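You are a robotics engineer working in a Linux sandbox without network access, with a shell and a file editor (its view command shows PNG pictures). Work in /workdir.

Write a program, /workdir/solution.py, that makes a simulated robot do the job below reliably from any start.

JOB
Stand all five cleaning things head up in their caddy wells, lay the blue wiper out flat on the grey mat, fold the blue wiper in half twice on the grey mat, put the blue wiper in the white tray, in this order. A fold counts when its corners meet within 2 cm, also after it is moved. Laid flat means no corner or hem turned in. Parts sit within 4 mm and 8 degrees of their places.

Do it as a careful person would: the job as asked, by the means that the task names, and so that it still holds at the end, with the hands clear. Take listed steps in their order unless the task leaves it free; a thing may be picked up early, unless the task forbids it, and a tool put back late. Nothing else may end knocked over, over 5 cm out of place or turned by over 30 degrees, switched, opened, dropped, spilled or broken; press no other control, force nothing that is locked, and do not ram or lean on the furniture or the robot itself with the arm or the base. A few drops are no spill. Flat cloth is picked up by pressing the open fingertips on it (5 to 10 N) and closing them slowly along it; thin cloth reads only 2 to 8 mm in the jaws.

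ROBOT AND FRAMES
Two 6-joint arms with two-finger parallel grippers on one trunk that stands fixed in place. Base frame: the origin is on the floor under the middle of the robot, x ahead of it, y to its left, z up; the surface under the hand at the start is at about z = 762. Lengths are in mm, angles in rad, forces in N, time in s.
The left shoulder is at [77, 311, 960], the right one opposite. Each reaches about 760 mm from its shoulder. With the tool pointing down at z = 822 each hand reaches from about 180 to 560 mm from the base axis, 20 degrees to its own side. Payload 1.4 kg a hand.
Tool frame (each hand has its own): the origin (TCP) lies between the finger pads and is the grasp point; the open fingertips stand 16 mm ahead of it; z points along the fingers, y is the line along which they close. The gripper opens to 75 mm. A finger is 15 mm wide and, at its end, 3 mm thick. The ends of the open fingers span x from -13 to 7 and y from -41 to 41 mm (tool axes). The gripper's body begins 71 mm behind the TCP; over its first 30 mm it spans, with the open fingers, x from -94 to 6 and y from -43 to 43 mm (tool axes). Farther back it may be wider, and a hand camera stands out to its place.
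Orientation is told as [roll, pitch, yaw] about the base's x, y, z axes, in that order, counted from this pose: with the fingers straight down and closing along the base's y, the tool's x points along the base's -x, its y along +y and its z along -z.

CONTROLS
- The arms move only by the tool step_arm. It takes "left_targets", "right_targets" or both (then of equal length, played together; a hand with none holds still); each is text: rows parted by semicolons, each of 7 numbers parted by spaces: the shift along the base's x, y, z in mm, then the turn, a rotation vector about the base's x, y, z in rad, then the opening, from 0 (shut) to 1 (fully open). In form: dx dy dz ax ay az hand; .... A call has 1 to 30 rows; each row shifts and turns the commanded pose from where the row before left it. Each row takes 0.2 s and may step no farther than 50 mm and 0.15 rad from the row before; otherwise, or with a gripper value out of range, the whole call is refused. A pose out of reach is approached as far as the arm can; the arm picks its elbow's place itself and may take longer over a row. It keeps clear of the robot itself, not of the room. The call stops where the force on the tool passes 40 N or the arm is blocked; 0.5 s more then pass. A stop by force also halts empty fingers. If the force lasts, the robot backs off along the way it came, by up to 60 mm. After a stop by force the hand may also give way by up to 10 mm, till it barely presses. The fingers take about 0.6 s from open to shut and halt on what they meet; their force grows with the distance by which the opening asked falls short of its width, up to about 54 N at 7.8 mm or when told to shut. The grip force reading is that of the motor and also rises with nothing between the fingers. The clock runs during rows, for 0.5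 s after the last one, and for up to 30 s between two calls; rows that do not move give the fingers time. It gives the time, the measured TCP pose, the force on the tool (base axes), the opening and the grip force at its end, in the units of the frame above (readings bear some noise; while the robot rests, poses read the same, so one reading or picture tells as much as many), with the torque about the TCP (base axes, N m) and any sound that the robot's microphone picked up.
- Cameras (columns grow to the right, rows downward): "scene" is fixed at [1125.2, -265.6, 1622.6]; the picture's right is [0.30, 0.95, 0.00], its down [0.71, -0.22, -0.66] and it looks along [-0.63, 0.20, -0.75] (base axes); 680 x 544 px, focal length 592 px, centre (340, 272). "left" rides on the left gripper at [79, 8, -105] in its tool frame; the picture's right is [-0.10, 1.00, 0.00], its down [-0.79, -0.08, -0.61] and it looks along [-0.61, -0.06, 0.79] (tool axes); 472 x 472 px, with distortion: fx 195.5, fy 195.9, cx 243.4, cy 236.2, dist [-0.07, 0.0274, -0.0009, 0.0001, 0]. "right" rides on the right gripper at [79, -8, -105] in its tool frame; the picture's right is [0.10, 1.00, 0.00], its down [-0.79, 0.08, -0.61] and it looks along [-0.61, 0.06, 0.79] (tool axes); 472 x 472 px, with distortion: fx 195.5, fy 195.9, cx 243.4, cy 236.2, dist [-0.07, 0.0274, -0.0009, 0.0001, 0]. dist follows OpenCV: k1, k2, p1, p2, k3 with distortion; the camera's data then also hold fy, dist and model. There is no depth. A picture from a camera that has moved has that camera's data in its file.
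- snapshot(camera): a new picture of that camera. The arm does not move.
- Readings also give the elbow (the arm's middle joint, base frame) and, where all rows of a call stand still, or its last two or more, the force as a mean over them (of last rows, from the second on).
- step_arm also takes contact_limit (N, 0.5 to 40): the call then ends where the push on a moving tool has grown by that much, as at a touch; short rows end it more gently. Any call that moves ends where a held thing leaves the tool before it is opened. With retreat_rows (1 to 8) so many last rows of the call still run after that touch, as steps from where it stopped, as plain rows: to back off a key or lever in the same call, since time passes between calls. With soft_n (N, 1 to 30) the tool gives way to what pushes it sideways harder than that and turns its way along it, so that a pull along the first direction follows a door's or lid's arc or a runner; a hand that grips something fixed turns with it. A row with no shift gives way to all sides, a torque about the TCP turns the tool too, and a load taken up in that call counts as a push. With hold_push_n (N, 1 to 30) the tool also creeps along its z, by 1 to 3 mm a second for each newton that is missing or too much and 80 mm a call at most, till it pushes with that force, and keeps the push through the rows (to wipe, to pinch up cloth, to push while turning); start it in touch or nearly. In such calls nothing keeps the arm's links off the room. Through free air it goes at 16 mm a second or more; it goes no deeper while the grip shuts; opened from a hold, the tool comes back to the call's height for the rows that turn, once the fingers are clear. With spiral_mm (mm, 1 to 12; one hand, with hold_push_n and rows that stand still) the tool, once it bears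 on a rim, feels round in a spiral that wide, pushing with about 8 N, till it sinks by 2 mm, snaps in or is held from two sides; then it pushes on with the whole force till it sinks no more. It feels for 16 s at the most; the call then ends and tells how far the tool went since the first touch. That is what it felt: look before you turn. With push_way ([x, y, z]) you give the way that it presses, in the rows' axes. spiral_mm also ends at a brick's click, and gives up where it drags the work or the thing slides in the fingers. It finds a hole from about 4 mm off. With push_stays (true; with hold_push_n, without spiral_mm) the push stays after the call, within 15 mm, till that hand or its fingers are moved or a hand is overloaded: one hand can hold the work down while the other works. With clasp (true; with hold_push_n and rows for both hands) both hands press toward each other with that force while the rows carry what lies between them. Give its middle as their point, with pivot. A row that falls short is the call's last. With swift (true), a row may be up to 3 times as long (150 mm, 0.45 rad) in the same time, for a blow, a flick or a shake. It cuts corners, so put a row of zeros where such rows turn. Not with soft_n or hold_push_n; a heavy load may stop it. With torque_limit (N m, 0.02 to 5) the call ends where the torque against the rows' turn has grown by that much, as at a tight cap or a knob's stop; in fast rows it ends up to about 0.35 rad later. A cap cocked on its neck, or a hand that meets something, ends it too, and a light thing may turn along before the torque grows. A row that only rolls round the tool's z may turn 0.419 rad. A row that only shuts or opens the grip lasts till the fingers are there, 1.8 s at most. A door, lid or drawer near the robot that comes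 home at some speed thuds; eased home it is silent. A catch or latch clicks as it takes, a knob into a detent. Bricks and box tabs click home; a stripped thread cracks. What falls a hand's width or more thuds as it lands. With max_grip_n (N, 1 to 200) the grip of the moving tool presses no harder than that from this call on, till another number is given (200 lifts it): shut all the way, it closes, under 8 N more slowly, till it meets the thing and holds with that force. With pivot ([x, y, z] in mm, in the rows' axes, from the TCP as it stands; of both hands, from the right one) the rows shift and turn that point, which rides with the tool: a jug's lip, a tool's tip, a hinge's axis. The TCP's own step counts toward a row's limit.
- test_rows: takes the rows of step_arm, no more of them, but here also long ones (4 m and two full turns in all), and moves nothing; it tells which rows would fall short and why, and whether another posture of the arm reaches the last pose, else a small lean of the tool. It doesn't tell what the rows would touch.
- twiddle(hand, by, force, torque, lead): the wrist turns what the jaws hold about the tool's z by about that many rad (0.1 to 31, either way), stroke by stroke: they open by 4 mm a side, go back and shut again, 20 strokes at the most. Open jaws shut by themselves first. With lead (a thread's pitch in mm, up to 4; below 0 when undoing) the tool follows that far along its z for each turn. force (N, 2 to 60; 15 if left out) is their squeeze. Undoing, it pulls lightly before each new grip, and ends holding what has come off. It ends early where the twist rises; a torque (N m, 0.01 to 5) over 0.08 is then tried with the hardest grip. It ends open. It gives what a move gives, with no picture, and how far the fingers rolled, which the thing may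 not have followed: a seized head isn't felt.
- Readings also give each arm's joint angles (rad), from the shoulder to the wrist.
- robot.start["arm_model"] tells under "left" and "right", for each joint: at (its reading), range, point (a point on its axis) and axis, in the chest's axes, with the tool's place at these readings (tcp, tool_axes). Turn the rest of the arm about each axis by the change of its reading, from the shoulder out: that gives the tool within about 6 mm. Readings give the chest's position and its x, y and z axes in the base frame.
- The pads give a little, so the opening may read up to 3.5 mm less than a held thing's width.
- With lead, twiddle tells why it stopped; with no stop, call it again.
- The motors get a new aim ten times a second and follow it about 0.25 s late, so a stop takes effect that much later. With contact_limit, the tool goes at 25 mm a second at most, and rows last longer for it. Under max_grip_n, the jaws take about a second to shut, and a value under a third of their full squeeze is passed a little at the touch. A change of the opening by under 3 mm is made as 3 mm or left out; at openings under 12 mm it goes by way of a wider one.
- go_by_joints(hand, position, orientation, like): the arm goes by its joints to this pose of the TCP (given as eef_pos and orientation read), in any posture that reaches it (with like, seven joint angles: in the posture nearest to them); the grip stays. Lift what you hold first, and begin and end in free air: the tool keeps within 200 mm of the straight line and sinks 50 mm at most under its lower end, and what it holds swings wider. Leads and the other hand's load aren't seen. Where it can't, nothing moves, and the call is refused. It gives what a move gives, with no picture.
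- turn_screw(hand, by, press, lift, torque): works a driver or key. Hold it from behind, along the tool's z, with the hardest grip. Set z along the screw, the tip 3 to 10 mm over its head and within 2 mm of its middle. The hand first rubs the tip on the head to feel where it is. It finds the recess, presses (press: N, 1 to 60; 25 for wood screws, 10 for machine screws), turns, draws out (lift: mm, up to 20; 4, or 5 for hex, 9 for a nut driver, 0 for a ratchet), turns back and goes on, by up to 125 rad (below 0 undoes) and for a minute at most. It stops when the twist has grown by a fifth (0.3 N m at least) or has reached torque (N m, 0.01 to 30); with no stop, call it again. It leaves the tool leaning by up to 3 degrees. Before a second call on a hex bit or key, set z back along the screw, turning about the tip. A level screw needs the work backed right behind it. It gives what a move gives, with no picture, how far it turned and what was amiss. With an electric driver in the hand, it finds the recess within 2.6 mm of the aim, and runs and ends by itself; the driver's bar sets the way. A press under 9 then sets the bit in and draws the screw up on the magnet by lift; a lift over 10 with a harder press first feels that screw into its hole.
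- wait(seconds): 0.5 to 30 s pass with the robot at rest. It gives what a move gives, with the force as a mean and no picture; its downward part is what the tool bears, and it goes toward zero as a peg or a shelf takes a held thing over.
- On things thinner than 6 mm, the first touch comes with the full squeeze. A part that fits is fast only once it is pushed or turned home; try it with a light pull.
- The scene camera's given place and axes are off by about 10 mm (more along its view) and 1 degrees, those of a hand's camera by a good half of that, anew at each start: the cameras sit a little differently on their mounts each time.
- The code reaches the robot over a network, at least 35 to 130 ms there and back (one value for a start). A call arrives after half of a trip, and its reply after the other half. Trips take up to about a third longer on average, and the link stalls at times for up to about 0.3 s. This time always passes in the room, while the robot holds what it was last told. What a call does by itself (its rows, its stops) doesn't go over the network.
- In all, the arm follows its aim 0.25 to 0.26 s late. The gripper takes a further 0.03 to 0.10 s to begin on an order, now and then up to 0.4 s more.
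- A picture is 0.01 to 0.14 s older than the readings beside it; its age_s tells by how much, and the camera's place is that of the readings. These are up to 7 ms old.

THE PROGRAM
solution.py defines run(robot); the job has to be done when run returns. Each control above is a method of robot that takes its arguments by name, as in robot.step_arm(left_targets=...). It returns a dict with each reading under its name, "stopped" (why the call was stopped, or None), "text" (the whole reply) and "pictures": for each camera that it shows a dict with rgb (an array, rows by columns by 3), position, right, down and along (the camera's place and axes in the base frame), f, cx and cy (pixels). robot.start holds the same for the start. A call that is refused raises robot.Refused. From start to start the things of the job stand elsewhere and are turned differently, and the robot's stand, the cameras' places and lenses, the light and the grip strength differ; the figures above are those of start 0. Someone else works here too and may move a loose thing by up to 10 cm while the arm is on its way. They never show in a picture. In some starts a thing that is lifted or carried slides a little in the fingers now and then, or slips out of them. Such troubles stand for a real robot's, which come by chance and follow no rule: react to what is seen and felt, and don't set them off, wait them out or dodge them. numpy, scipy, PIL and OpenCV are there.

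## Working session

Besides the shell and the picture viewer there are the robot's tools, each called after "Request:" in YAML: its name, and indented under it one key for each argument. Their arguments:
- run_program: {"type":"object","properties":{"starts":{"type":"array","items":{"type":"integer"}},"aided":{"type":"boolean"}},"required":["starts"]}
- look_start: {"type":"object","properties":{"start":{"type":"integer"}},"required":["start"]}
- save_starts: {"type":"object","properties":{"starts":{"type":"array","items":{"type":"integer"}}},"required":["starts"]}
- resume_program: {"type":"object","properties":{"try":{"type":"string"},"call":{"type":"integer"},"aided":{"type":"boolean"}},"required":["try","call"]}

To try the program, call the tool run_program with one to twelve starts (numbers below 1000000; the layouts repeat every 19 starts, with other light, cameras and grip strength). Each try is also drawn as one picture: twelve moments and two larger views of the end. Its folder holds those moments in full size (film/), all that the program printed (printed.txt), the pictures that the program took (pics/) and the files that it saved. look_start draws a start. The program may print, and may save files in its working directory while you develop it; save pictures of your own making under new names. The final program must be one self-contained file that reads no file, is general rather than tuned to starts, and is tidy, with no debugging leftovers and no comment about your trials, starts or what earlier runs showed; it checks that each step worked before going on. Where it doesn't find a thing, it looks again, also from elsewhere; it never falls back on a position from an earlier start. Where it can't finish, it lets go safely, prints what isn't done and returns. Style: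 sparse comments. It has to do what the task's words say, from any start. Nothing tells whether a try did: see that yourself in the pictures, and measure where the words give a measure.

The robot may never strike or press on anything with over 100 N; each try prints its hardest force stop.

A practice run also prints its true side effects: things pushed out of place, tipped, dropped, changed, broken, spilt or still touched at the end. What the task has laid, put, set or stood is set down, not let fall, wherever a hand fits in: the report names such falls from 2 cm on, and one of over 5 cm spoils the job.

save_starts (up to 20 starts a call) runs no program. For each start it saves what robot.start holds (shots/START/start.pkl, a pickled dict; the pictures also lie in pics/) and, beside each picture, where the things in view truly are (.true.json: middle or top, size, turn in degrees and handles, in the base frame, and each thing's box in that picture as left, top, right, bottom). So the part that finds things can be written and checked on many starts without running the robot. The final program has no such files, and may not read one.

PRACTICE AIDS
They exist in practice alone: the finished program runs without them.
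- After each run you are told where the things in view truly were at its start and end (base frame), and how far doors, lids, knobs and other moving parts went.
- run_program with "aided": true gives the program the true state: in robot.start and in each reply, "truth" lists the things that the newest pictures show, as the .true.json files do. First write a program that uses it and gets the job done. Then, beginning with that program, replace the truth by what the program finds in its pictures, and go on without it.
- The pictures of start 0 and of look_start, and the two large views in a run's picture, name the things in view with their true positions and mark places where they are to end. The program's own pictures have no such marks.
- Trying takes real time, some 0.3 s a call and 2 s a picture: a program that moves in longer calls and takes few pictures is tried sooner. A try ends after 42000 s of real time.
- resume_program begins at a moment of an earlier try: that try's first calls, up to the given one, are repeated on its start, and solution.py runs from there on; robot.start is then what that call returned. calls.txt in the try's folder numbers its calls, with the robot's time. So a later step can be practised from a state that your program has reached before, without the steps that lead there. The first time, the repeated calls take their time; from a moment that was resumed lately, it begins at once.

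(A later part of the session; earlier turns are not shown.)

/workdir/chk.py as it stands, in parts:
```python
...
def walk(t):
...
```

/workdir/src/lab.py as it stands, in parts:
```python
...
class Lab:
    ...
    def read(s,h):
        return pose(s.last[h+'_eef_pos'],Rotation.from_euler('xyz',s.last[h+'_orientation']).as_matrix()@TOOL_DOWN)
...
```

```bash
cd /workdir && python3 - <<'EOF'
import ast
src=open('solution.py').read();tree=ast.parse(src)
for f in ast.walk(tree):
    if isinstance(f,ast.FunctionDef):
        st={n.id for n in ast.walk(f) if isinstance(n,ast.Name) and isinstance(n.ctx,ast.Store)}|{a.arg for a in f.args.args}
        ld={n.id for n in ast.walk(f) if isinstance(n,ast.Name) and isinstance(n.ctx,ast.Load)}
        u=[x for x in st-ld if not x.startswith('_') and x!='self']
        if u: print(f.name,f.lineno,u)
EOF
cp solution.py old/final_156.py; sed -n 1310,1680p solution.py
```

```text
class Stower:
    """Finds the cleaning things and stands them in their wells with the left hand."""

    LOOKS = ((330, 480, 990, -0.9, 0.1), (300, 300, 1000, 0, 0), (330, 150, 990, 0.9, 0.1), (490, 360, 970, 0.2, 0.4))
    MORE_LOOKS = ((420, 560, 960, 0.3, 0.3), (590, 300, 950, 0, 0.7), (480, 80, 960, 0.3, 0.4), (300, 60, 980, -0.6, 0.1))

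    def __init__(self, rig):
        self.rig, self.arm, self.solids = rig, rig.left, rig.solids
        self.held = self.gripped = self.taken = None

    def others(self, name):
        return [body for other, body in self.solids.items() if other not in (name, "rest", "tray")]

    def locate_caddy(self, views, *more):
        """Finds the caddy, or corrects its pose and that of the things in it."""
        old, others = self.solids.get("caddy"), self.others("caddy") + list(more)
        body = old and refitted(views, old, others, 0.6)
        if not old or body.share < 0.6:
            left = FIELD[..., 1] > self.rig.mat.pose[1, 3] - 100
            boxes = likely_boxes(views, "slate", CADDY_HALF, TABLE + CADDY_TOP, np.arange(36) * np.pi / 36, left)
            boxes = [T for box in boxes for T in spun(box, FLIPS) if not old or T[:3, 0] @ old.pose[:3, 0] > 0]
            body = fitted(views, CADDY, boxes + [body.pose] if old else boxes, others, (10, 7, 4, 2, 2))
        if not body or body.share < 0.4 or body.found < (20 if body.share > 0.8 else 30):
            return False
        for name in filter(self.seated, SHAPES):
            self.solids[name].pose = body.pose @ inv(old.pose) @ self.solids[name].pose
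        self.solids["caddy"] = body
        return True

    def locate(self, views, name):
        """Looks for a thing where it was last seen, and else all over these pictures."""
        shape, others, old = SHAPES[name], self.others(name), self.solids.pop(name, None)
        home = seat(self.solids["caddy"], name)
        known = refitted(views, old or Body(shape, home), others, 0.4)
        bodies = [known] * int(known.share > 0.22 and known.support > 0.22)

        def certain(body):
            if norm((body.pose - home)[:3, 3]) < 6:
                return min(body.share, body.support) > 0.3
            return min(body.share, body.support) > 0.5 and self.solids["caddy"].gap(body.vertices()).min() > 0

        for propped in (False, True):
            if not any(map(certain, bodies)):
                in_well = [shifted(home, part * DEPTH * Z) for part in (0.5, 1)] if propped else [home]
                body = fitted(views, shape, likely_poses(views, name, propped) + in_well, others)
                bodies += [body] * bool(body and body.share > 0.38 and body.support > 0.35 and body.found > 35)
        if bodies:
            self.note(name, max(bodies, key=merit))
        return bool(bodies)

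    def note(self, name, body):
        if body.shape.round:
            body.pose = upright_of(body.pose)
        self.solids[name] = body
        if name == "board brush" and abs(body.pose[2, 1]) > 0.99 and abs(body.pose[2, 3] - TABLE - RAIL - 5) < 4:
            rest = pose(level(apply(body.pose, 56 * Z)) + TABLE * Z, rot(bearing(np.cross(Z, body.pose[:3, 2])) * Z))
            self.solids.setdefault("rest", Body(REST, rest @ pose(-19 * X)))

    def survey(self):
        rig, arm, views = self.rig, self.rig.left, []
        rig.park(rig.right)
        for looks in (self.LOOKS, self.MORE_LOOKS):
            for x, y, z, yaw, lean in looks:
                with suppress(Trouble):
                    rig.travel(arm, leaned(arm, tool_pose((x, y, z), yaw, lean, yaw))[0], 1.0)
                views.append(rig.learn(arm) if len(arm.sightings) < 12 else rig.look(arm.side))
            views.append(rig.look("scene"))
            if self.locate_caddy(views) and all([self.locate(views, name) for name in SHAPES]):
                return
        if "caddy" not in self.solids:
            raise Trouble("the caddy isn't in sight")

    def seated(self, name):
        if name not in self.solids:
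            return False
        off = inv(seat(self.solids["caddy"], name)) @ self.solids[name].pose
        return norm(off[:2, 3] + 45 * off[:2, 2]) < 5 and abs(off[2, 3]) < 5 and off[2, 2] > 0.98

    def confirm(self, views, name, surveyed):
        """Corrects a thing's pose by these pictures, which tell little about how far off a standing thing is."""
        body = refitted(views, self.solids[name], self.others(name), 0.5)
        newest = fitted(views[-1:], body.shape, [body.pose], self.others(name), (3, 2))
        if body.share < 0.3 or newest.found < 0.2 * newest.due - 3 or min(body.support, newest.support) < 0.2:
            raise Trouble(f"the {name} isn't where it was seen")
        change, sight = (body.pose - surveyed)[:3, 3], unit(body.pose[:3, 3] - views[-1].eye)
        if surveyed[2, 2] > 0.7 and norm(change) < 12:
            body.pose = shifted(body.pose, (np.clip(change @ sight, -2.5, 2.5) - change @ sight) * sight)
        self.note(name, body)

    def descend(self, goal, heights, point=TIP):
        """Comes down in steps, each aimed beyond its goal by what the arm trailed in the one before; gives the last lag."""
        arm = self.arm
        lag = lambda: np.clip(apply(arm.aim, point) - apply(arm.pose, point), -12, 12)
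        for height in heights:
            step = shifted(goal, height * Z)
            if not self.rig.move({arm: shifted(step, lag())}, 5) and norm(apply(arm.pose, point) - apply(step, point)) > 7:
                raise Trouble(f"the {arm.side} hand was stopped")
        return lag()

    def take(self, move):
        rig, arm, name, shape = self.rig, move.arm, move.name, SHAPES[move.name]
        goal = lambda: self.solids[name].pose @ move.spin @ move.grasp
        surveyed, self.arm = self.solids[name].pose, arm
        rig.park(rig.other(arm))
        width, top = width_in(shape, move.grasp), apply(surveyed, shape.length * Z)[2]
        centres, radii = arm.balls(goal())
        near = max(top + 18 - tip_of(goal())[2], 40)
        high = TABLE + 140 - (centres[:-12, 2] - radii[:-12]).min()
        rig.travel(arm, leaned(arm, shifted(goal(), max(high, near + 20) * Z))[0], min(1.0, (width + WIDER) / 75))
        views = [rig.look(arm.side)]
        self.confirm(views, name, surveyed)
        rig.move({arm: leaned(arm, shifted(goal(), near * Z), margin=0.03)}, 20)
        views.append(rig.look(arm.side))
        self.confirm(views, name, surveyed)
        if not rig.allows({arm: [goal(), shifted(goal(), 20 * Z)]}, -3, skip=[name, "rest"]):
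            raise Trouble(f"there is no room to take the {name}")
        self.descend(goal(), (near - 12, 14, 5, 0))
        rig.grip({arm: 0.0}, 3, max_grip_n=SQUEEZE[name])
        misfit = lambda grasp: abs(arm.gap - width_in(shape, grasp) + 1.5)
        grasp = min(move.grasp, pose(R=rot(np.pi / 2 * Z)) @ move.grasp, key=misfit)
        if misfit(grasp) > 4.5:
            raise Trouble(f"the fingers missed the {name}")
        # The jaws centre the thing and set it square to them.
        off = twist_between(np.eye(4), inv(arm.pose) @ goal()) * vec(1, 0, 1, 0, 1, 0)
        self.hold(self.solids.pop(name).shape, nudged(np.eye(4), off) @ inv(grasp))
        self.taken = arm.pose
        # Near the bench's edge the thing is carried inward at once.
        inward = [shifted(arm.pose, 25 * Z), shifted(arm.pose, vec(np.clip(330 - arm.tip[0], 0, 60), 0, 70))]
        path = leaned(arm, [*between(arm.pose, inward[0], 2), *between(*inward, 4)], margin=0.03)
        if rig.allows({arm: path[2:]}, 8):
            rig.play({arm: path})
        else:
            self.rise(70)

    def hold(self, shape, held, anew=True):
        balls = filling(shape)
        self.gripped = held if anew else self.gripped
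        self.held, self.arm.load = held, np.c_[apply(held, balls[:, :3]), balls[:, 3]]

    def check_hold(self, move):
        if self.arm.gap < 3:
            raise Trouble(f"the {move.name} has slipped out of the fingers")

    def in_hand(self, views, name):
        """Two fits of the held thing: where it was, and where it is if it fits much better slid along or swung round."""
        arm, shape, height = self.arm, SHAPES[name], apply(inv(self.gripped), TIP)[2]
        half, colour = shape.sections[0][2::2]

        def fit(slide, shift, turn, reaches):
            T, lever = arm.pose @ self.gripped @ pose(-slide * Z), np.kron(np.eye(2), arm.pose[:3, :3])
            lever[:3, 3:] = np.cross(arm.pose[:3, :3].T, T[:3, 3] - arm.tip).T
            body = Body(shape, T, lever @ spread_of((shift, 0.7, shift), (0.7, turn, 0.7)) @ lever.T)
            align(views, [body], reaches, self.others(name))
            return body

        def bare(body):
            """How many pixels just above the foot lack the thing's colour."""
            side = np.min(half) * unit(level(apply(inv(body.pose), views[0].eye)))
            front = apply(body.pose, side + np.outer(range(3, 31, 2), Z))
            length = norm(np.diff(views[0].project(front[[0, -1]]), axis=0))
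            return length * sum(np.mean(shown - found) for found, shown in (view.evidence(front, colour) for view in views))

        def score(body, trust=1.0):
            return (trust * body.found - 0.3 * max(body.due, near.due) - 1.5 * bare(body)) / len(views) + 6 * (body is near)

        near = fit(0, 1.2, 1.5, (5, 3, 2, 2))
        if near.share > 0.85 and bare(near) < 2:
            return near, near
        slides = [slide for slide in range(-70, 71, 5) if 5 < height + slide < shape.length]
        fits = [(fit(slide, 2.5, 2.5, (7, 4, 2, 2)), 1.0) for slide in slides]
        fits += [(fit(slide, 5, 12, (24, 16, 10, 6, 3, 2)[first:]), 0.9) for slide in slides[::2] for first in (0, 3)]
        return near, max([(near, 1.0)] + [(body, trust) for body, trust in fits if body.share > 0.3], key=lambda pair: score(*pair))[0]

    def sidestep(self, height):
        start = self.arm.pose
        for side in (25, -25):
            aside = shifted(start, side * level(start[:3, 1]))
            path = leaned(self.arm, [aside, shifted(start, height * Z), shifted(aside, height * Z)], margin=0.03)
            if self.rig.allows({self.arm: path}, 4):
                return self.rig.move({self.arm: path[1:]}, 12)
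        self.rise(height + 45)

    def sight(self, move):
        """Measures how the thing sits in the hand and where its well is."""
        view = self.rig.look(self.arm.side)
        near, thing = self.in_hand([view], move.name)
        if norm(slid := (thing.pose - near.pose)[:3, 3]) > 8:
            # What lies behind the thing can pass for its foot, so a slide has to show against another background as well.
            self.sidestep(15 + max(-slid[2], 0))
            first, view = view, self.rig.look(self.arm.side)
            first.pose = view.pose
            near, thing = self.in_hand([first, view], move.name)
        if thing.found < 0.15 * thing.due - 3:
            raise Trouble(f"the {move.name} doesn't sit in the hand as it should")
        self.taken = None
        self.hold(thing.shape, inv(self.arm.pose) @ thing.pose, thing is not near)
        if move.home:
            in_view = match_outline(view, self.solids["caddy"], 2, [thing])
            views = [view] if in_view and in_view[-1] > 45 else [view, self.rig.look("scene")]
            if not self.locate_caddy(views, thing):
                raise Trouble("the caddy isn't where it was seen")

    def goal(self, move):
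        return self.solids["caddy"].pose @ move.place @ inv(self.held)

    def bring(self, move):
        """Brings the thing over its place; gives the move, planned anew if the thing or the caddy has shifted too far."""
        rig, arm = self.rig, self.arm
        # At first there is room for a thing that has slid down on the way.
        for height in (48, 25, 25, 25, 25)[int(norm(level(self.goal(move)[:3, 3] - arm.pose[:3, 3])) < 20):]:
            before = self.goal(move)
            rig.travel(arm, leaned(arm, shifted(before, (DEPTH + height) * Z), margin=0.04)[0])
            self.check_hold(move)
            self.sight(move)
            if not rig.allows({arm: [self.goal(move), shifted(self.goal(move), (DEPTH + 15) * Z)]}, -2, skip=["caddy"]):
                move = self.replan(move.name, move.home)
            elif height == 25 and norm(twist_between(before, self.goal(move)) * vec(1, 1, 1, 100, 100, 100)) < 5:
                return move
        raise Trouble(f"the hand can't bring the {move.name} to its place")

    def replan(self, name, home):
        stands = SHAPES[name].length < 100
        for targets in [None] if home else [free_places(self.rig, name, standing) for standing in (stands, not stands)]:
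            move = Ways(self.rig, self.arm, name, np.eye(4)[None], targets, grasp=inv(self.held)).best()
            if np.isfinite(move.cost):
                return move
        raise Trouble(f"the hand can't bring the {name} to its place")

    def enter(self, move, tried):
        """Dips one edge of the foot into the well, draws it against the wall and rights the thing, pressing lightly."""
        rig, arm, shape, foot, attempt = self.rig, self.arm, SHAPES[move.name], self.held[:3, 3], len(tried)
        # The pictures are least sure along the camera's sight.
        aside = unit(level(arm.pose[:3, 1]))
        guess = np.sqrt(attempt) * (2.4 * np.cos(2.4 * attempt) * np.cross(aside, Z) + 1.2 * np.sin(2.4 * attempt) * aside)
        mouth = shifted(self.goal(move) @ self.held, DEPTH * Z + guess)
        radius = norm(shape.sections[0][2])
        angle = 0.8 / np.sqrt(radius)

        def tilted(way, part, ahead, up, force=np.zeros(3)):
            return arm.pushing(nudged(mouth, np.r_[ahead * way + up * Z, part * angle * np.cross(Z, way)]) @ inv(self.held), force, foot)

        def ease(way):
            path = np.array([tilted(way, 1, -4, 15), tilted(way, 1, 0, -1, 1.5 * way - 2 * Z)])
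            space = min(arm.chain.margin(arm.joints_for(path)).min() * 80, rig.clearance({arm: path}, skip=["caddy"]).min(), 6)
            return space - abs(way @ aside) + 2 * min(arm.joints_for(path[0])[2], 1)

        ways = [heading(bearing(mouth[:3, 0]) + k * np.pi / 4) for k in range(1, 9, 1 if shape.round else 2)]
        way = max(ways, key=lambda way: ease(way) - 0.9 * sum(way @ other > 0.9 for other in tried))
        tried.append(way)
        while angle > 0.1 and ease(way) < 2:
            angle *= 0.8
        lag, more = self.descend(tilted(way, 1, -4, radius * angle), (14, 8, 5, 3), foot), 0
        for stops in ([tilted(way, 1, -4, 0, -Z), tilted(way, 1, 0, -1, 1.5 * way - 2 * Z)], [tilted(way, 0.3, 0, -2, way - 3 * Z)]):
            rig.move({arm: [shifted(T, lag + more * way) for T in stops]}, 6)
            # Friction may have held the foot back from the wall.
            reached = apply(arm.pose, foot) - mouth[:3, 3]
            if reached @ way < 1.3 and reached[2] > -4:
                more += min(3 - reached @ way, 3.5)
                rig.move({arm: shifted(stops[-1], lag + more * way)}, 6)
        rig.move({arm: shifted(tilted(way, 0, more / 2, -3, -2.5 * Z), lag)}, 6)
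        return apply(arm.pose, foot)[2] < mouth[2, 3] - 6

    def set_down(self, move):
        rig, arm, tried = self.rig, self.arm, []
        for attempt in range(9):
            move = self.bring(move)
            goal, foot = self.goal(move), self.held[:3, 3]
            short = lambda: apply(arm.pose, foot)[2] - apply(goal, foot)[2]
            if not move.home:
                self.descend(goal, (DEPTH, 16), foot)
                place = nudged(goal @ self.held, twist_between(arm.pose, arm.aim) * vec(0, 0, 0, 1, 1, 0))
                self.descend(place @ inv(self.held), (8, 3, -1, -3), foot)
            elif self.enter(move, tried):
                goal = shifted(goal, level(apply(arm.pose, foot) - apply(goal, foot)) / 2)
                rig.move({arm: [goal, arm.pushing(shifted(goal, -3 * Z), -2 * Z, foot)]}, 6)
                if short() > 3:
                    rocked = [nudged(goal, np.r_[-3 * Z + 4 * heading(k * np.pi / 2) * (k < 6), 0, 0, 0]) for k in range(7)]
                    rig.move({arm: [arm.pushing(T, -4 * Z, foot) for T in rocked]}, 6)
            self.check_hold(move)
            if move.home and short() < -6.5:
                raise Trouble(f"the {move.name} didn't meet the bottom of its well")
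            if short() < min(12 + 6 * attempt, 23) or not move.home:
                return self.release(move, self.goal(move) @ self.held)
            # A foot that meets the caddy too soon has slid down, or is farther from the camera than it seemed.
            early, sight = short() - DEPTH, foot - arm.mount[:3, 3]
            if early > 7:
                self.hold(SHAPES[move.name], self.held @ pose(-early * Z))
            elif early > 2:
                self.hold(SHAPES[move.name], shifted(self.held, -0.7 * early * sight / (arm.pose[2, :3] @ sight)))
            self.rise(max(25 - early, 25))
        raise Trouble(f"the {move.name} doesn't go into its well")

    def release(self, move, place):
        rig, arm, shape = self.rig, self.arm, SHAPES[move.name]
        rig.move({arm: arm.pose}, 6)
        rig.grip({arm: min(1.0, (max(arm.gap, width_in(shape, move.grasp)) + 8) / 75)}, max_grip_n=200)
        self.note(move.name, Body(shape, place))
        self.held, arm.load = None, np.zeros((0, 4))
        self.rise(max(apply(place, shape.length * Z)[2] + 20 - arm.tip[2], 40))

    def rise(self, height):
        start = self.arm.pose
        self.rig.play({self.arm: leaned(self.arm, between(start, shifted(start, height * Z), 6), margin=0.03)})

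    def let_go(self, move):
        """Sets the thing down on the mat, or where it was taken if its hold is unknown, and draws the hand clear."""
        rig, arm = self.rig, self.arm
        if self.held is not None and arm.gap > 3:
            self.rise(35)
            with suppress(Trouble):
                return self.set_down(self.replan(move.name, False))
        if self.held is not None and arm.gap > 3:
            low = np.min(apply(arm.pose, arm.load[:, :3])[:, 2] - arm.load[:, 3]) - MAT_TOP
            goals = [shifted(arm.pose, level(T[:3, 3] - arm.tip) - low * Z) for T in free_places(rig, move.name, True)[::24]]
            goals = [goal for goal in goals if rig.allows({arm: [goal, shifted(goal, 60 * Z)]})]
            for goal in goals[:1] if self.taken is None else [self.taken]:
                with suppress(Trouble):
                    rig.travel(arm, shifted(goal, 60 * Z))
                    rig.move({arm: goal}, 5, contact_limit=12)
        if self.held is not None:
            lost = arm.gap <= 3
            self.release(move, arm.pose @ self.held)
            if lost:
                del self.solids[move.name]
        elif arm.opening < 0.1:
            self.release(move, self.solids[move.name].pose)

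    def stow_all(self):
        """Gives the names of the things that aren't in their wells at the end."""
        failed, idle, unseated = [], 0, lambda: [name for name in SHAPES if not self.seated(name)]
        for left in range(18, -1, -1):
            self.survey()
            if not unseated() or not left or idle == 2:
                break
            idle += 1
            while names := [name for name in unseated() if name in self.solids]:
                move = plan_moves(self.rig, names, failed)[0]
                if np.isinf(move.cost):
                    break
                idle = 0
                try:
                    self.take(move)
                    self.set_down(move)
                except Trouble as trouble:
                    print(f"Setback: {trouble}.")
                    failed.append(move)
                    self.let_go(move)
                    break
                if not move.home:
                    break
        return unseated()


def crossing(first, second):
    """Where two level lines, each a point and a direction, meet."""
    (p, u), (q, v) = first, second
    sine = np.cross(u, v)[2]
    return p + u * np.cross(q - p, v)[2] / (sine if abs(sine) > 1e-3 else 1e-3)


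def line_through(points):
    ux, uy, x, y = cv2.fitLine(np.float32(points[:, :2]), cv2.DIST_HUBER, 2.0, 0.01, 0.01).ravel()
    return vec(x, y, MAT_TOP), vec(ux, uy, 0)


Corner = namedtuple("Corner", "index point inward angle")


class Sheet:
    """The wiper's outline as seen from above, pieced together from pictures."""
```

Request:
run_program:
  starts: [1012,1013,1014,1015,1016,1017,1018,1019,1020,1021,1022,1023]

```text
start 1012: the program ran to its end; ended at 1071 s after 579 calls; force stops 0; side effects: none; picture: runs/156_start1012/film.png
truly, at the start (base frame, mm): cleaning caddy middle [617.0, 363.0, 778.0], turned 118.0 degrees; alcohol dispenser middle [532.0, 200.0, 808.0], turned 84.0 degrees; swab tube middle [348.0, 455.0, 803.0], turned -98.0 degrees; flux pen middle [433.0, 408.0, 767.0], turned 12.0 degrees; board brush middle [386.0, 326.0, 776.0], turned 0.0 degrees; cleaning gel bottle middle [488.0, 325.0, 804.0], turned 19.0 degrees; blue wiper middle [406.0, -305.0, 781.0], its own corners [[349.0, -243.0, 763.0], [373.0, -376.0, 776.0], [420.0, -378.0, 782.0], [451.0, -212.0, 761.0]], 26% lying open; grey mat top [505.0, 0.0, 762.0], turned -90.0 degrees; wiper tray top [650.0, -325.0, 764.0], turned -90.0 degrees
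truly, at the end (base frame, mm): cleaning caddy middle [609.0, 359.0, 778.0], turned 115.0 degrees; alcohol dispenser middle [641.0, 291.0, 812.0], turned 142.0 degrees; swab tube middle [618.0, 337.0, 809.0], turned -88.0 degrees; flux pen middle [603.0, 371.0, 826.0], turned -39.0 degrees; board brush middle [589.0, 402.0, 830.0], turned 114.0 degrees; cleaning gel bottle middle [572.0, 436.0, 810.0], turned 58.0 degrees; blue wiper middle [653.0, -327.0, 768.0], its own corners [[723.0, -260.0, 765.0], [718.0, -260.0, 768.0], [719.0, -255.0, 766.0], [727.0, -258.0, 766.0]], 27% lying open; grey mat top [505.0, 0.0, 762.0], turned -90.0 degrees; wiper tray top [650.0, -325.0, 764.0], turned -90.0 degrees; white tray middle [650.0, -325.0, 772.0], turned -90.0 degrees
Setback: the first fold came out askew.
The job is done.

start 1013: the program ran to its end; ended at 659 s after 381 calls; force stops 0; side effects: none; picture: runs/156_start1013/film.png
truly, at the start (base frame, mm): cleaning caddy middle [584.0, 328.0, 778.0], turned 80.0 degrees; alcohol dispenser middle [381.0, 247.0, 806.0], turned -101.0 degrees; swab tube middle [445.0, 327.0, 803.0], turned 68.0 degrees; flux pen middle [197.0, 372.0, 768.0], turned -179.0 degrees; board brush middle [283.0, 325.0, 776.0], turned -1.0 degrees; cleaning gel bottle middle [290.0, 440.0, 804.0], turned 176.0 degrees; blue wiper middle [300.0, -296.0, 782.0], its own corners [[245.0, -243.0, 761.0], [271.0, -364.0, 768.0], [301.0, -360.0, 782.0], [360.0, -226.0, 760.0]], 27% lying open; grey mat top [405.0, 0.0, 762.0], turned -90.0 degrees; wiper tray top [564.0, -329.0, 764.0], turned -85.0 degrees; white tray middle [564.0, -329.0, 772.0], turned -85.0 degrees; white plastic bag middle [631.0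, 611.0, 788.0]
truly, at the end (base frame, mm): cleaning caddy middle [581.0, 329.0, 778.0], turned 81.0 degrees; alcohol dispenser middle [568.0, 253.0, 812.0], turned -18.0 degrees; swab tube middle [578.0, 305.0, 809.0], turned 45.0 degrees; flux pen middle [583.0, 343.0, 826.0], turned -38.0 degrees; board brush middle [589.0, 376.0, 830.0], turned 81.0 degrees; cleaning gel bottle middle [596.0, 413.0, 810.0], turned -118.0 degrees; blue wiper middle [558.0, -311.0, 767.0], its own corners [[624.0, -239.0, 765.0], [624.0, -238.0, 766.0], [623.0, -233.0, 766.0], [620.0, -241.0, 767.0]], 27% lying open; grey mat top [405.0, 0.0, 762.0], turned -90.0 degrees; wiper tray top [564.0, -329.0, 764.0], turned -85.0 degrees; white tray middle [564.0, -329.0, 772.0], turned -85.0 degrees
The job is done.

start 1014: the program ran to its end; ended at 617 s after 336 calls; force stops 0; side effects: none; picture: runs/156_start1014/film.png
truly, at the start (base frame, mm): cleaning caddy middle [527.0, 471.0, 778.0], turned -147.0 degrees; alcohol dispenser middle [405.0, 338.0, 806.0], turned -57.0 degrees; swab tube middle [371.0, 465.0, 803.0], turned -90.0 degrees; flux pen middle [244.0, 432.0, 777.0], turned 0.0 degrees; board brush middle [288.0, 425.0, 776.0], turned -3.0 degrees; cleaning gel bottle middle [229.0, 342.0, 804.0], turned -93.0 degrees; blue wiper middle [313.0, -239.0, 779.0], its own corners [[264.0, -199.0, 761.0], [279.0, -318.0, 770.0], [318.0, -296.0, 789.0], [380.0, -165.0, 761.0]], 27% lying open; grey mat top [405.0, 100.0, 762.0], turned -90.0 degrees; wiper tray top [618.0, -209.0, 764.0], turned -77.0 degrees; white tray middle [618.0, -209.0, 772.0], turned -77.0 degrees
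truly, at the end (base frame, mm): cleaning caddy middle [526.0, 470.0, 778.0], turned -147.0 degrees; alcohol dispenser middle [588.0, 512.0, 812.0], turned -85.0 degrees; swab tube middle [546.0, 483.0, 809.0], turned -62.0 degrees; flux pen middle [514.0, 464.0, 826.0], turned 88.0 degrees; board brush middle [486.0, 445.0, 830.0], turned 33.0 degrees; cleaning gel bottle middle [454.0, 424.0, 810.0], turned -1.0 degrees; blue wiper middle [613.0, -207.0, 767.0], its own corners [[668.0, -128.0, 765.0], [670.0, -128.0, 765.0], [673.0, -128.0, 766.0], [672.0, -131.0, 767.0]], 26% lying open; grey mat top [405.0, 100.0, 762.0], turned -90.0 degrees; wiper tray top [618.0, -209.0, 764.0], turned -77.0 degrees; white tray middle [618.0, -209.0, 772.0], turned -77.0 degrees
The job is done.

start 1015: the program ran to its end; ended at 660 s after 385 calls; force stops 0; side effects: none; picture: runs/156_start1015/film.png
truly, at the start (base frame, mm): cleaning caddy middle [611.0, 398.0, 778.0], turned -58.0 degrees; alcohol dispenser middle [416.0, 303.0, 806.0], turned -81.0 degrees; swab tube middle [416.0, 563.0, 803.0], turned -174.0 degrees; flux pen middle [265.0, 374.0, 767.0], turned 3.0 degrees; board brush middle [339.0, 380.0, 776.0], turned 4.0 degrees; cleaning gel bottle middle [344.0, 492.0, 804.0], turned 33.0 degrees; blue wiper middle [346.0, -326.0, 778.0], its own corners [[289.0, -260.0, 761.0], [323.0, -385.0, 763.0], [345.0, -393.0, 788.0], [391.0, -211.0, 761.0]], 28% lying open; grey mat top [455.0, 50.0, 762.0], turned -90.0 degrees; wiper tray top [631.0, -288.0, 764.0], turned -89.0 degrees
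truly, at the end (base frame, mm): cleaning caddy middle [609.0, 397.0, 778.0], turned -58.0 degrees; alcohol dispenser middle [568.0, 461.0, 812.0], turned 178.0 degrees; swab tube middle [597.0, 417.0, 809.0], turned 172.0 degrees; flux pen middle [616.0, 385.0, 826.0], turned 58.0 degrees; board brush middle [635.0, 357.0, 830.0], turned 123.0 degrees; cleaning gel bottle middle [656.0, 324.0, 810.0], turned 81.0 degrees; blue wiper middle [627.0, -270.0, 767.0], its own corners [[696.0, -202.0, 765.0], [697.0, -201.0, 766.0], [702.0, -203.0, 766.0], [698.0, -206.0, 767.0]], 26% lying open; grey mat top [455.0, 50.0, 762.0], turned -90.0 degrees; wiper tray top [631.0, -288.0, 764.0], turned -89.0 degrees; white tray middle [631.0, -288.0, 772.0], turned -89.0 degrees
The job is done.

start 1016: the program ran to its end; ended at 1830 s after 867 calls; force stops 0; side effects: none; picture: runs/156_start1016/film.png
truly, at the start (base frame, mm): cleaning caddy middle [579.0, 476.0, 778.0], turned 77.0 degrees; alcohol dispenser middle [437.0, 350.0, 806.0], turned -117.0 degrees; swab tube middle [455.0, 484.0, 803.0], turned -92.0 degrees; flux pen middle [294.0, 432.0, 777.0], turned 0.0 degrees; board brush middle [336.0, 426.0, 776.0], turned 0.0 degrees; cleaning gel bottle middle [435.0, 537.0, 804.0], turned -179.0 degrees; blue wiper middle [342.0, -263.0, 778.0], its own corners [[303.0, -215.0, 766.0], [286.0, -331.0, 761.0], [356.0, -329.0, 803.0], [406.0, -142.0, 761.0]], 32% lying open; grey mat top [455.0, 100.0, 762.0], turned -90.0 degrees; wiper tray top [611.0, -238.0, 764.0], turned -89.0 degrees
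truly, at the end (base frame, mm): cleaning caddy middle [578.0, 476.0, 778.0], turned 77.0 degrees; alcohol dispenser middle [561.0, 401.0, 812.0], turned -40.0 degrees; swab tube middle [573.0, 453.0, 809.0], turned -17.0 degrees; flux pen middle [582.0, 489.0, 826.0], turned 89.0 degrees; board brush middle [588.0, 523.0, 830.0], turned 77.0 degrees; cleaning gel bottle middle [598.0, 560.0, 810.0], turned -104.0 degrees; blue wiper middle [606.0, -237.0, 767.0], its own corners [[673.0, -171.0, 768.0], [676.0, -170.0, 769.0], [676.0, -171.0, 772.0], [674.0, -167.0, 768.0]], 26% lying open; grey mat top [455.0, 100.0, 762.0], turned -90.0 degrees; wiper tray top [611.0, -239.0, 764.0], turned -89.0 degrees; white tray middle [611.0, -239.0, 772.0], turned -89.0 degrees
Setback: the blue wiper hangs folded.
Setback: the second fold came out askew.
Setback: the fingers don't hold the blue wiper.
The job is done.

start 1017: the program ran to its end; ended at 1708 s after 852 calls; force stops 0; side effects: none; picture: runs/156_start1017/film.png
truly, at the start (base frame, mm): cleaning caddy middle [661.0, 266.0, 779.0], turned 94.0 degrees; alcohol dispenser middle [456.0, 257.0, 806.0], turned -16.0 degrees; swab tube middle [484.0, 482.0, 803.0], turned 68.0 degrees; flux pen middle [294.0, 332.0, 777.0], turned 0.0 degrees; board brush middle [344.0, 331.0, 776.0], turned 5.0 degrees; cleaning gel bottle middle [520.0, 406.0, 804.0], turned 41.0 degrees; blue wiper middle [315.0, -343.0, 777.0], its own corners [[275.0, -294.0, 761.0], [264.0, -423.0, 761.0], [301.0, -407.0, 786.0], [389.0, -263.0, 761.0]], 28% lying open; grey mat top [455.0, 0.0, 762.0], turned -90.0 degrees; wiper tray top [613.0, -331.0, 764.0], turned -87.0 degrees; white tray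 middle [613.0, -331.0, 772.0], turned -87.0 degrees
truly, at the end (base frame, mm): cleaning caddy middle [654.0, 266.0, 779.0], turned 92.0 degrees; alcohol dispenser middle [656.0, 192.0, 814.0], turned 33.0 degrees; swab tube middle [654.0, 243.0, 810.0], turned 54.0 degrees; flux pen middle [653.0, 281.0, 827.0], turned -47.0 degrees; board brush middle [653.0, 315.0, 831.0], turned 92.0 degrees; cleaning gel bottle middle [652.0, 354.0, 810.0], turned 101.0 degrees; blue wiper middle [609.0, -320.0, 768.0], its own corners [[681.0, -251.0, 770.0], [671.0, -246.0, 765.0], [675.0, -256.0, 767.0], [680.0, -246.0, 765.0]], 25% lying open; grey mat top [455.0, 0.0, 762.0], turned -90.0 degrees; wiper tray top [613.0, -331.0, 764.0], turned -87.0 degrees; white tray middle [613.0, -331.0, 772.0], turned -87.0 degrees
Setback: the blue wiper doesn't lie folded in the tray.
Setback: the blue wiper hangs folded.
Setback: the blue wiper doesn't lie folded in the tray.
Setback: the blue wiper hangs folded.
The job is done.

start 1018: the program ran to its end; ended at 686 s after 396 calls; force stops 0; side effects: none; picture: runs/156_start1018/film.png
truly, at the start (base frame, mm): cleaning caddy middle [492.0, 382.0, 778.0], turned 67.0 degrees; alcohol dispenser middle [364.0, 258.0, 806.0], turned -100.0 degrees; swab tube middle [304.0, 431.0, 803.0], turned -24.0 degrees; flux pen middle [219.0, 330.0, 767.0], turned 1.0 degrees; board brush middle [283.0, 328.0, 776.0], turned 0.0 degrees; cleaning gel bottle middle [333.0, 349.0, 804.0], turned -27.0 degrees; blue wiper middle [271.0, -345.0, 782.0], its own corners [[197.0, -320.0, 761.0], [282.0, -421.0, 776.0], [302.0, -406.0, 780.0], [289.0, -250.0, 762.0]], 27% lying open; grey mat top [405.0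, 0.0, 762.0], turned -90.0 degrees; wiper tray top [629.0, -330.0, 764.0], turned -85.0 degrees
truly, at the end (base frame, mm): cleaning caddy middle [491.0, 382.0, 778.0], turned 67.0 degrees; alcohol dispenser middle [461.0, 313.0, 812.0], turned -79.0 degrees; swab tube middle [481.0, 361.0, 809.0], turned -62.0 degrees; flux pen middle [497.0, 395.0, 826.0], turned 65.0 degrees; board brush middle [509.0, 426.0, 830.0], turned 67.0 degrees; cleaning gel bottle middle [524.0, 461.0, 810.0], turned -50.0 degrees; blue wiper middle [632.0, -324.0, 766.0], its own corners [[699.0, -253.0, 765.0], [700.0, -251.0, 766.0], [703.0, -252.0, 766.0], [699.0, -255.0, 771.0]], 26% lying open; grey mat top [405.0, 0.0, 762.0], turned -90.0 degrees; wiper tray top [629.0, -330.0, 764.0], turned -85.0 degrees; white tray middle [629.0, -330.0, 772.0], turned -85.0 degrees
Setback: the left arm was stopped on its way.
The job is done.

start 1019: the program ran to its end; ended at 1612 s after 829 calls; force stops 0; side effects: none; picture: runs/156_start1019/film.png
truly, at the start (base frame, mm): cleaning caddy middle [523.0, 306.0, 778.0], turned 12.0 degrees; alcohol dispenser middle [367.0, 309.0, 806.0], turned -94.0 degrees; swab tube middle [335.0, 511.0, 803.0], turned 27.0 degrees; flux pen middle [207.0, 398.0, 767.0], turned 1.0 degrees; board brush middle [283.0, 380.0, 776.0], turned 1.0 degrees; cleaning gel bottle middle [511.0, 434.0, 804.0], turned -21.0 degrees; blue wiper middle [291.0, -291.0, 780.0], its own corners [[228.0, -257.0, 761.0], [277.0, -384.0, 767.0], [318.0, -355.0, 779.0], [305.0, -166.0, 761.0]], 27% lying open; grey mat top [405.0, 50.0, 762.0], turned -90.0 degrees; wiper tray top [582.0, -269.0, 764.0], turned -82.0 degrees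; white tray middle [582.0, -269.0, 772.0], turned -82.0 degrees
truly, at the end (base frame, mm): cleaning caddy middle [522.0, 306.0, 778.0], turned 12.0 degrees; alcohol dispenser middle [447.0, 290.0, 812.0], turned 172.0 degrees; swab tube middle [500.0, 300.0, 809.0], turned -37.0 degrees; flux pen middle [536.0, 308.0, 826.0], turned 74.0 degrees; board brush middle [570.0, 316.0, 830.0], turned 12.0 degrees; cleaning gel bottle middle [607.0, 324.0, 810.0], turned -116.0 degrees; blue wiper middle [579.0, -270.0, 767.0], its own corners [[643.0, -193.0, 766.0], [639.0, -192.0, 765.0], [631.0, -188.0, 766.0], [632.0, -191.0, 765.0]], 27% lying open; grey mat top [405.0, 50.0, 762.0], turned -90.0 degrees; wiper tray top [582.0, -269.0, 764.0], turned -82.0 degrees; white tray middle [582.0, -269.0, 772.0], turned -82.0 degrees
Setback: the blue wiper hangs folded.
Setback: the blue wiper hangs folded.
The job is done.

start 1020: the program ran to its end; ended at 658 s after 354 calls; force stops 0; side effects: none; picture: runs/156_start1020/film.png
truly, at the start (base frame, mm): cleaning caddy middle [658.0, 316.0, 778.0], turned -65.0 degrees; alcohol dispenser middle [515.0, 245.0, 806.0], turned -79.0 degrees; swab tube middle [537.0, 345.0, 803.0], turned 89.0 degrees; flux pen middle [469.0, 361.0, 767.0], turned -5.0 degrees; board brush middle [381.0, 330.0, 776.0], turned -2.0 degrees; cleaning gel bottle middle [382.0, 481.0, 804.0], turned 139.0 degrees; blue wiper middle [385.0, -301.0, 778.0], its own corners [[336.0, -234.0, 761.0], [346.0, -344.0, 770.0], [442.0, -408.0, 760.0], [436.0, -193.0, 763.0]], 35% lying open; grey mat top [505.0, 0.0, 762.0], turned -90.0 degrees; wiper tray top [698.0, -326.0, 764.0], turned -97.0 degrees
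truly, at the end (base frame, mm): cleaning caddy middle [654.0, 315.0, 778.0], turned -64.0 degrees; alcohol dispenser middle [620.0, 384.0, 812.0], turned -174.0 degrees; swab tube middle [644.0, 338.0, 809.0], turned 69.0 degrees; flux pen middle [661.0, 303.0, 826.0], turned 52.0 degrees; board brush middle [676.0, 272.0, 830.0], turned 116.0 degrees; cleaning gel bottle middle [691.0, 238.0, 810.0], turned 59.0 degrees; blue wiper middle [698.0, -328.0, 766.0], its own corners [[776.0, -268.0, 765.0], [777.0, -265.0, 766.0], [772.0, -268.0, 767.0], [771.0, -267.0, 771.0]], 27% lying open; grey mat top [505.0, 0.0, 762.0], turned -90.0 degrees; wiper tray top [698.0, -326.0, 764.0], turned -97.0 degrees; white tray middle [698.0, -326.0, 772.0], turned -97.0 degrees
The job is done.

start 1021: the program ran to its end; ended at 1070 s after 548 calls; force stops 0; side effects: none; picture: runs/156_start1021/film.png
truly, at the start (base frame, mm): cleaning caddy middle [557.0, 334.0, 778.0], turned 179.0 degrees; alcohol dispenser middle [379.0, 301.0, 806.0], turned -99.0 degrees; swab tube middle [296.0, 476.0, 803.0], turned 164.0 degrees; flux pen middle [244.0, 369.0, 777.0], turned 177.0 degrees; board brush middle [286.0, 376.0, 776.0], turned 0.0 degrees; cleaning gel bottle middle [504.0, 455.0, 804.0], turned 35.0 degrees; blue wiper middle [306.0, -258.0, 781.0], its own corners [[251.0, -201.0, 763.0], [284.0, -330.0, 765.0], [308.0, -309.0, 803.0], [363.0, -161.0, 761.0]], 25% lying open; grey mat top [405.0, 50.0, 762.0], turned -90.0 degrees; wiper tray top [571.0, -282.0, 764.0], turned -89.0 degrees; white tray middle [571.0, -282.0, 772.0], turned -89.0 degrees
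truly, at the end (base frame, mm): cleaning caddy middle [555.0, 334.0, 778.0], turned 179.0 degrees; alcohol dispenser middle [630.0, 331.0, 812.0], turned -114.0 degrees; swab tube middle [578.0, 334.0, 809.0], turned 178.0 degrees; flux pen middle [540.0, 335.0, 826.0], turned -18.0 degrees; board brush middle [506.0, 335.0, 830.0], turned 179.0 degrees; cleaning gel bottle middle [468.0, 336.0, 810.0], turned -71.0 degrees; blue wiper middle [577.0, -276.0, 767.0], its own corners [[643.0, -203.0, 767.0], [642.0, -205.0, 768.0], [641.0, -204.0, 765.0], [643.0, -203.0, 766.0]], 26% lying open; grey mat top [405.0, 50.0, 762.0], turned -90.0 degrees; wiper tray top [571.0, -282.0, 764.0], turned -89.0 degrees; white tray middle [571.0, -282.0, 772.0], turned -89.0 degrees
Setback: the fingers don't hold the blue wiper.
Setback: the fingers don't hold the blue wiper.
Setback: the blue wiper hangs folded.
The job is done.

start 1022: the program ran to its end; ended at 639 s after 335 calls; force stops 0; side effects: none; picture: runs/156_start1022/film.png
truly, at the start (base frame, mm): cleaning caddy middle [617.0, 395.0, 778.0], turned 130.0 degrees; alcohol dispenser middle [475.0, 302.0, 806.0], turned 15.0 degrees; swab tube middle [408.0, 381.0, 803.0], turned -45.0 degrees; flux pen middle [239.0, 391.0, 768.0], turned -177.0 degrees; board brush middle [336.0, 376.0, 776.0], turned 0.0 degrees; cleaning gel bottle middle [382.0, 292.0, 804.0], turned -23.0 degrees; blue wiper middle [341.0, -324.0, 781.0], its own corners [[267.0, -277.0, 763.0], [292.0, -400.0, 771.0], [373.0, -373.0, 772.0], [370.0, -210.0, 761.0]], 28% lying open; grey mat top [455.0, 50.0, 762.0], turned -90.0 degrees; wiper tray top [669.0, -261.0, 764.0], turned -87.0 degrees
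truly, at the end (base frame, mm): cleaning caddy middle [609.0, 390.0, 778.0], turned 126.0 degrees; alcohol dispenser middle [654.0, 329.0, 812.0], turned 53.0 degrees; swab tube middle [623.0, 370.0, 809.0], turned -85.0 degrees; flux pen middle [601.0, 401.0, 826.0], turned -159.0 degrees; board brush middle [582.0, 429.0, 830.0], turned 126.0 degrees; cleaning gel bottle middle [559.0, 459.0, 810.0], turned 27.0 degrees; blue wiper middle [670.0, -238.0, 767.0], its own corners [[740.0, -168.0, 767.0], [739.0, -166.0, 766.0], [737.0, -165.0, 765.0], [737.0, -170.0, 769.0]], 26% lying open; grey mat top [455.0, 50.0, 762.0], turned -90.0 degrees; wiper tray top [669.0, -261.0, 764.0], turned -87.0 degrees; white tray middle [669.0, -261.0, 772.0], turned -87.0 degrees
The job is done.

start 1023: the program ran to its end; ended at 710 s after 382 calls; force stops 0; side effects: none; picture: runs/156_start1023/film.png
truly, at the start (base frame, mm): cleaning caddy middle [650.0, 263.0, 778.0], turned -40.0 degrees; alcohol dispenser middle [470.0, 150.0, 806.0], turned -97.0 degrees; swab tube middle [451.0, 335.0, 803.0], turned 86.0 degrees; flux pen middle [345.0, 228.0, 777.0], turned 0.0 degrees; board brush middle [386.0, 225.0, 776.0], turned 0.0 degrees; cleaning gel bottle middle [448.0, 217.0, 804.0], turned 139.0 degrees; blue wiper middle [395.0, -437.0, 780.0], its own corners [[340.0, -368.0, 761.0], [327.0, -489.0, 783.0], [388.0, -508.0, 766.0], [476.0, -383.0, 761.0]], 28% lying open; grey mat top [505.0, -100.0, 762.0], turned -90.0 degrees; wiper tray top [650.0, -425.0, 764.0], turned -90.0 degrees
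truly, at the end (base frame, mm): cleaning caddy middle [650.0, 263.0, 778.0], turned -40.0 degrees; alcohol dispenser middle [590.0, 312.0, 812.0], turned -63.0 degrees; swab tube middle [632.0, 279.0, 809.0], turned 30.0 degrees; flux pen middle [660.0, 255.0, 826.0], turned -46.0 degrees; board brush middle [686.0, 232.0, 830.0], turned 140.0 degrees; cleaning gel bottle middle [716.0, 208.0, 810.0], turned -171.0 degrees; blue wiper middle [648.0, -413.0, 767.0], its own corners [[728.0, -360.0, 766.0], [733.0, -360.0, 765.0], [731.0, -358.0, 765.0], [727.0, -361.0, 768.0]], 26% lying open; grey mat top [505.0, -100.0, 762.0], turned -90.0 degrees; wiper tray top [650.0, -425.0, 764.0], turned -90.0 degrees; white tray middle [650.0, -425.0, 772.0], turned -90.0 degrees
Setback: the left arm was stopped on its way.
The job is done.
```

View /workdir/runs/156_start1017/film.png

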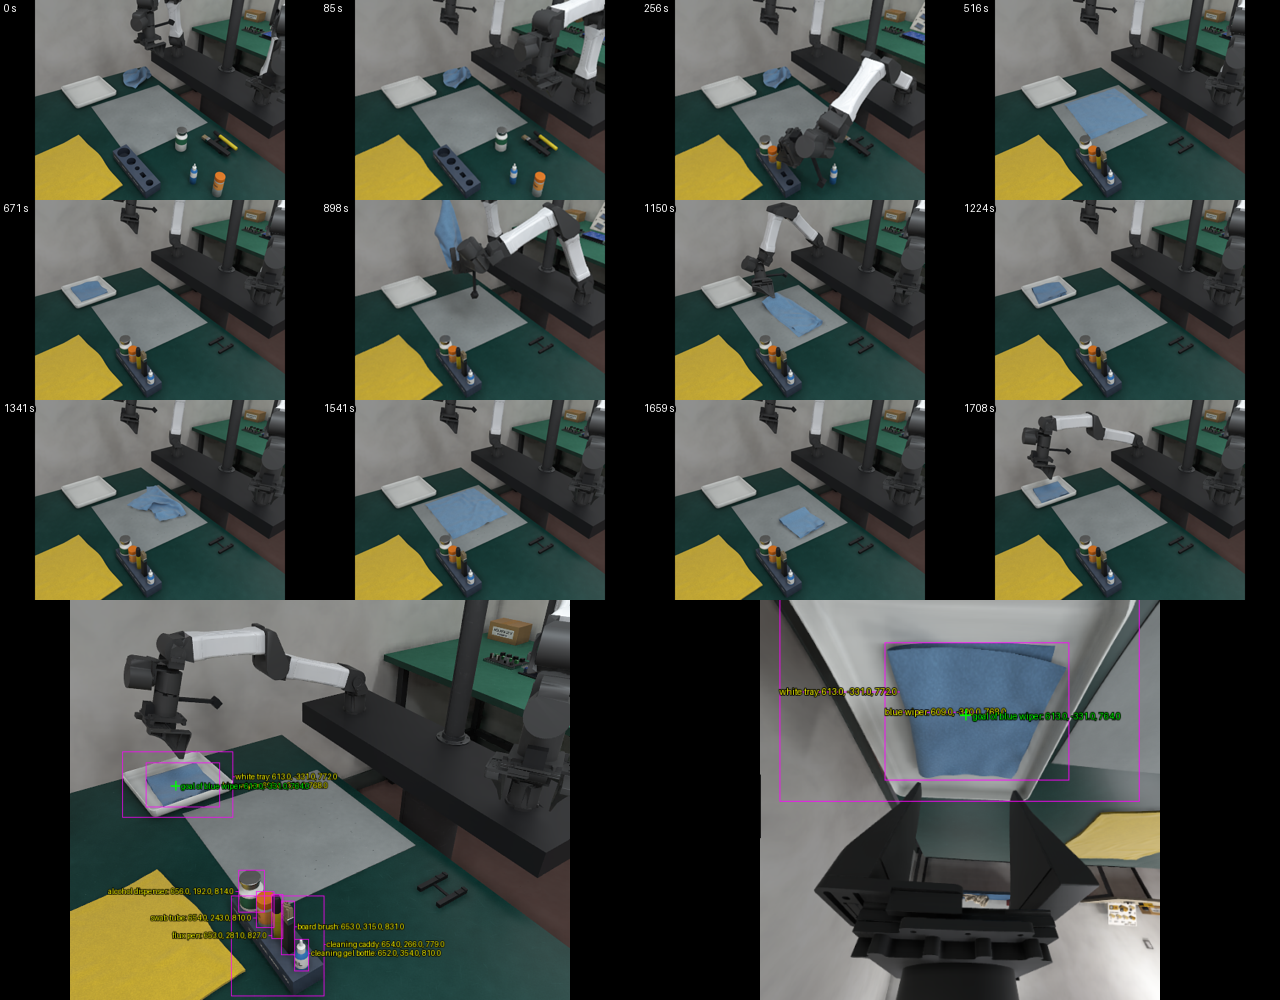

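```bash
cd /workdir; ls runs/156_start1018; for s in 1018 1023; do echo == $s; grep -n -i "stop\|block\|short" runs/156_start$s/calls.txt | cut -c1-220 | head -10; done; head -c 600 runs/156_start1018/calls.txt; sed -n 476,500p solution.py
```

```text
calls.txt
film
film.png
pics
printed.txt
solution.py
== 1018
== 1023
1 0.2 s snapshot
2 0.6 s snapshot
3 3.1 s step_arm
4 4.5 s step_arm
5 5.5 s wait
6 5.6 s snapshot
7 8.3 s step_arm
8 9.4 s wait
9 9.4 s snapshot
10 12.8 s step_arm
11 13.8 s wait
12 13.9 s snapshot
13 18.2 s step_arm
14 19.3 s wait
15 19.3 s snapshot
16 22.5 s step_arm
17 23.5 s wait
18 23.6 s snapshot
19 26.1 s step_arm
20 27.1 s wait
21 27.2 s snapshot
22 30.7 s step_arm
23 31.8 s wait
24 31.8 s snapshot
25 34.5 s step_arm
26 35.6 s wait
27 35.6 s snapshot
28 39.5 s step_arm
29 42.7 s step_arm
30 43.7 s wait
31 43.8 s snapshot
32 46.6 s step_arm
33 47.6 s wait
34 47.7 s snapshot
35 51.1 s stMAT_HALF = vec(195.3, 200.3)
CADDY_HALF, CADDY_TOP = (106.0, 29.0), 35.7
# Each well's place along the caddy and its half size.
WELLS = {"alcohol dispenser": (-76.0, 22.5), "swab tube": (-24.0, 15.5), "flux pen": (14.0, 7.9),
         "board brush": (48.0, (10.7, 6.7)), "gel bottle": (86.0, 11.7)}
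SHAPES = {
    "alcohol dispenser": Shape([(0, 34.7, 22.2, 22.2, "white"), (34.7, 60.3, 22, 22, "green"),
                                (60.3, 64, 22.2, 22.2, "white"), (64, 72, 22.2, 15, "white"),
                                (72, 86, 14, 14, None), (86, 92, 15, 18, None)]),
    "swab tube": Shape([(0, 35, 15, 15, "frosted"), (35, 67.8, 15.2, 15.2, "orange"), (67.8, 71, 15, 15, None),
                        (71, 85, 15.5, 15.5, "orange")]),
    "flux pen": Shape([(0.5, 88.3, 7.5, 7.5, "yellow"), (88.3, 119, 7.5, 6.7, "black")]),
    "board brush": Shape([(0, 98, (10, 5), (10, 5), "black"), (98, 109.5, (10, 5), (10, 5), None),
                          (109.5, 128, (9.3, 5), (9.3, 5), "bristle")]),
    "gel bottle": Shape([(0, 32.7, 11, 11, "blue"), (32.7, 54.9, 11.3, 11.3, "white"), (54.9, 62.7, 11, 8.3, "blue"),
                         (62.7, 73.2, 6.7, 6.7, "white"), (73.2, 88, 3, 2, None)]),
}


def mat_shape():
    shape = Shape([(-2, 0, MAT_HALF, MAT_HALF, None)], step=9, beside="table")
    shape.add_rim(shape.ring(MAT_HALF, 0), "mat")
    return shape
```

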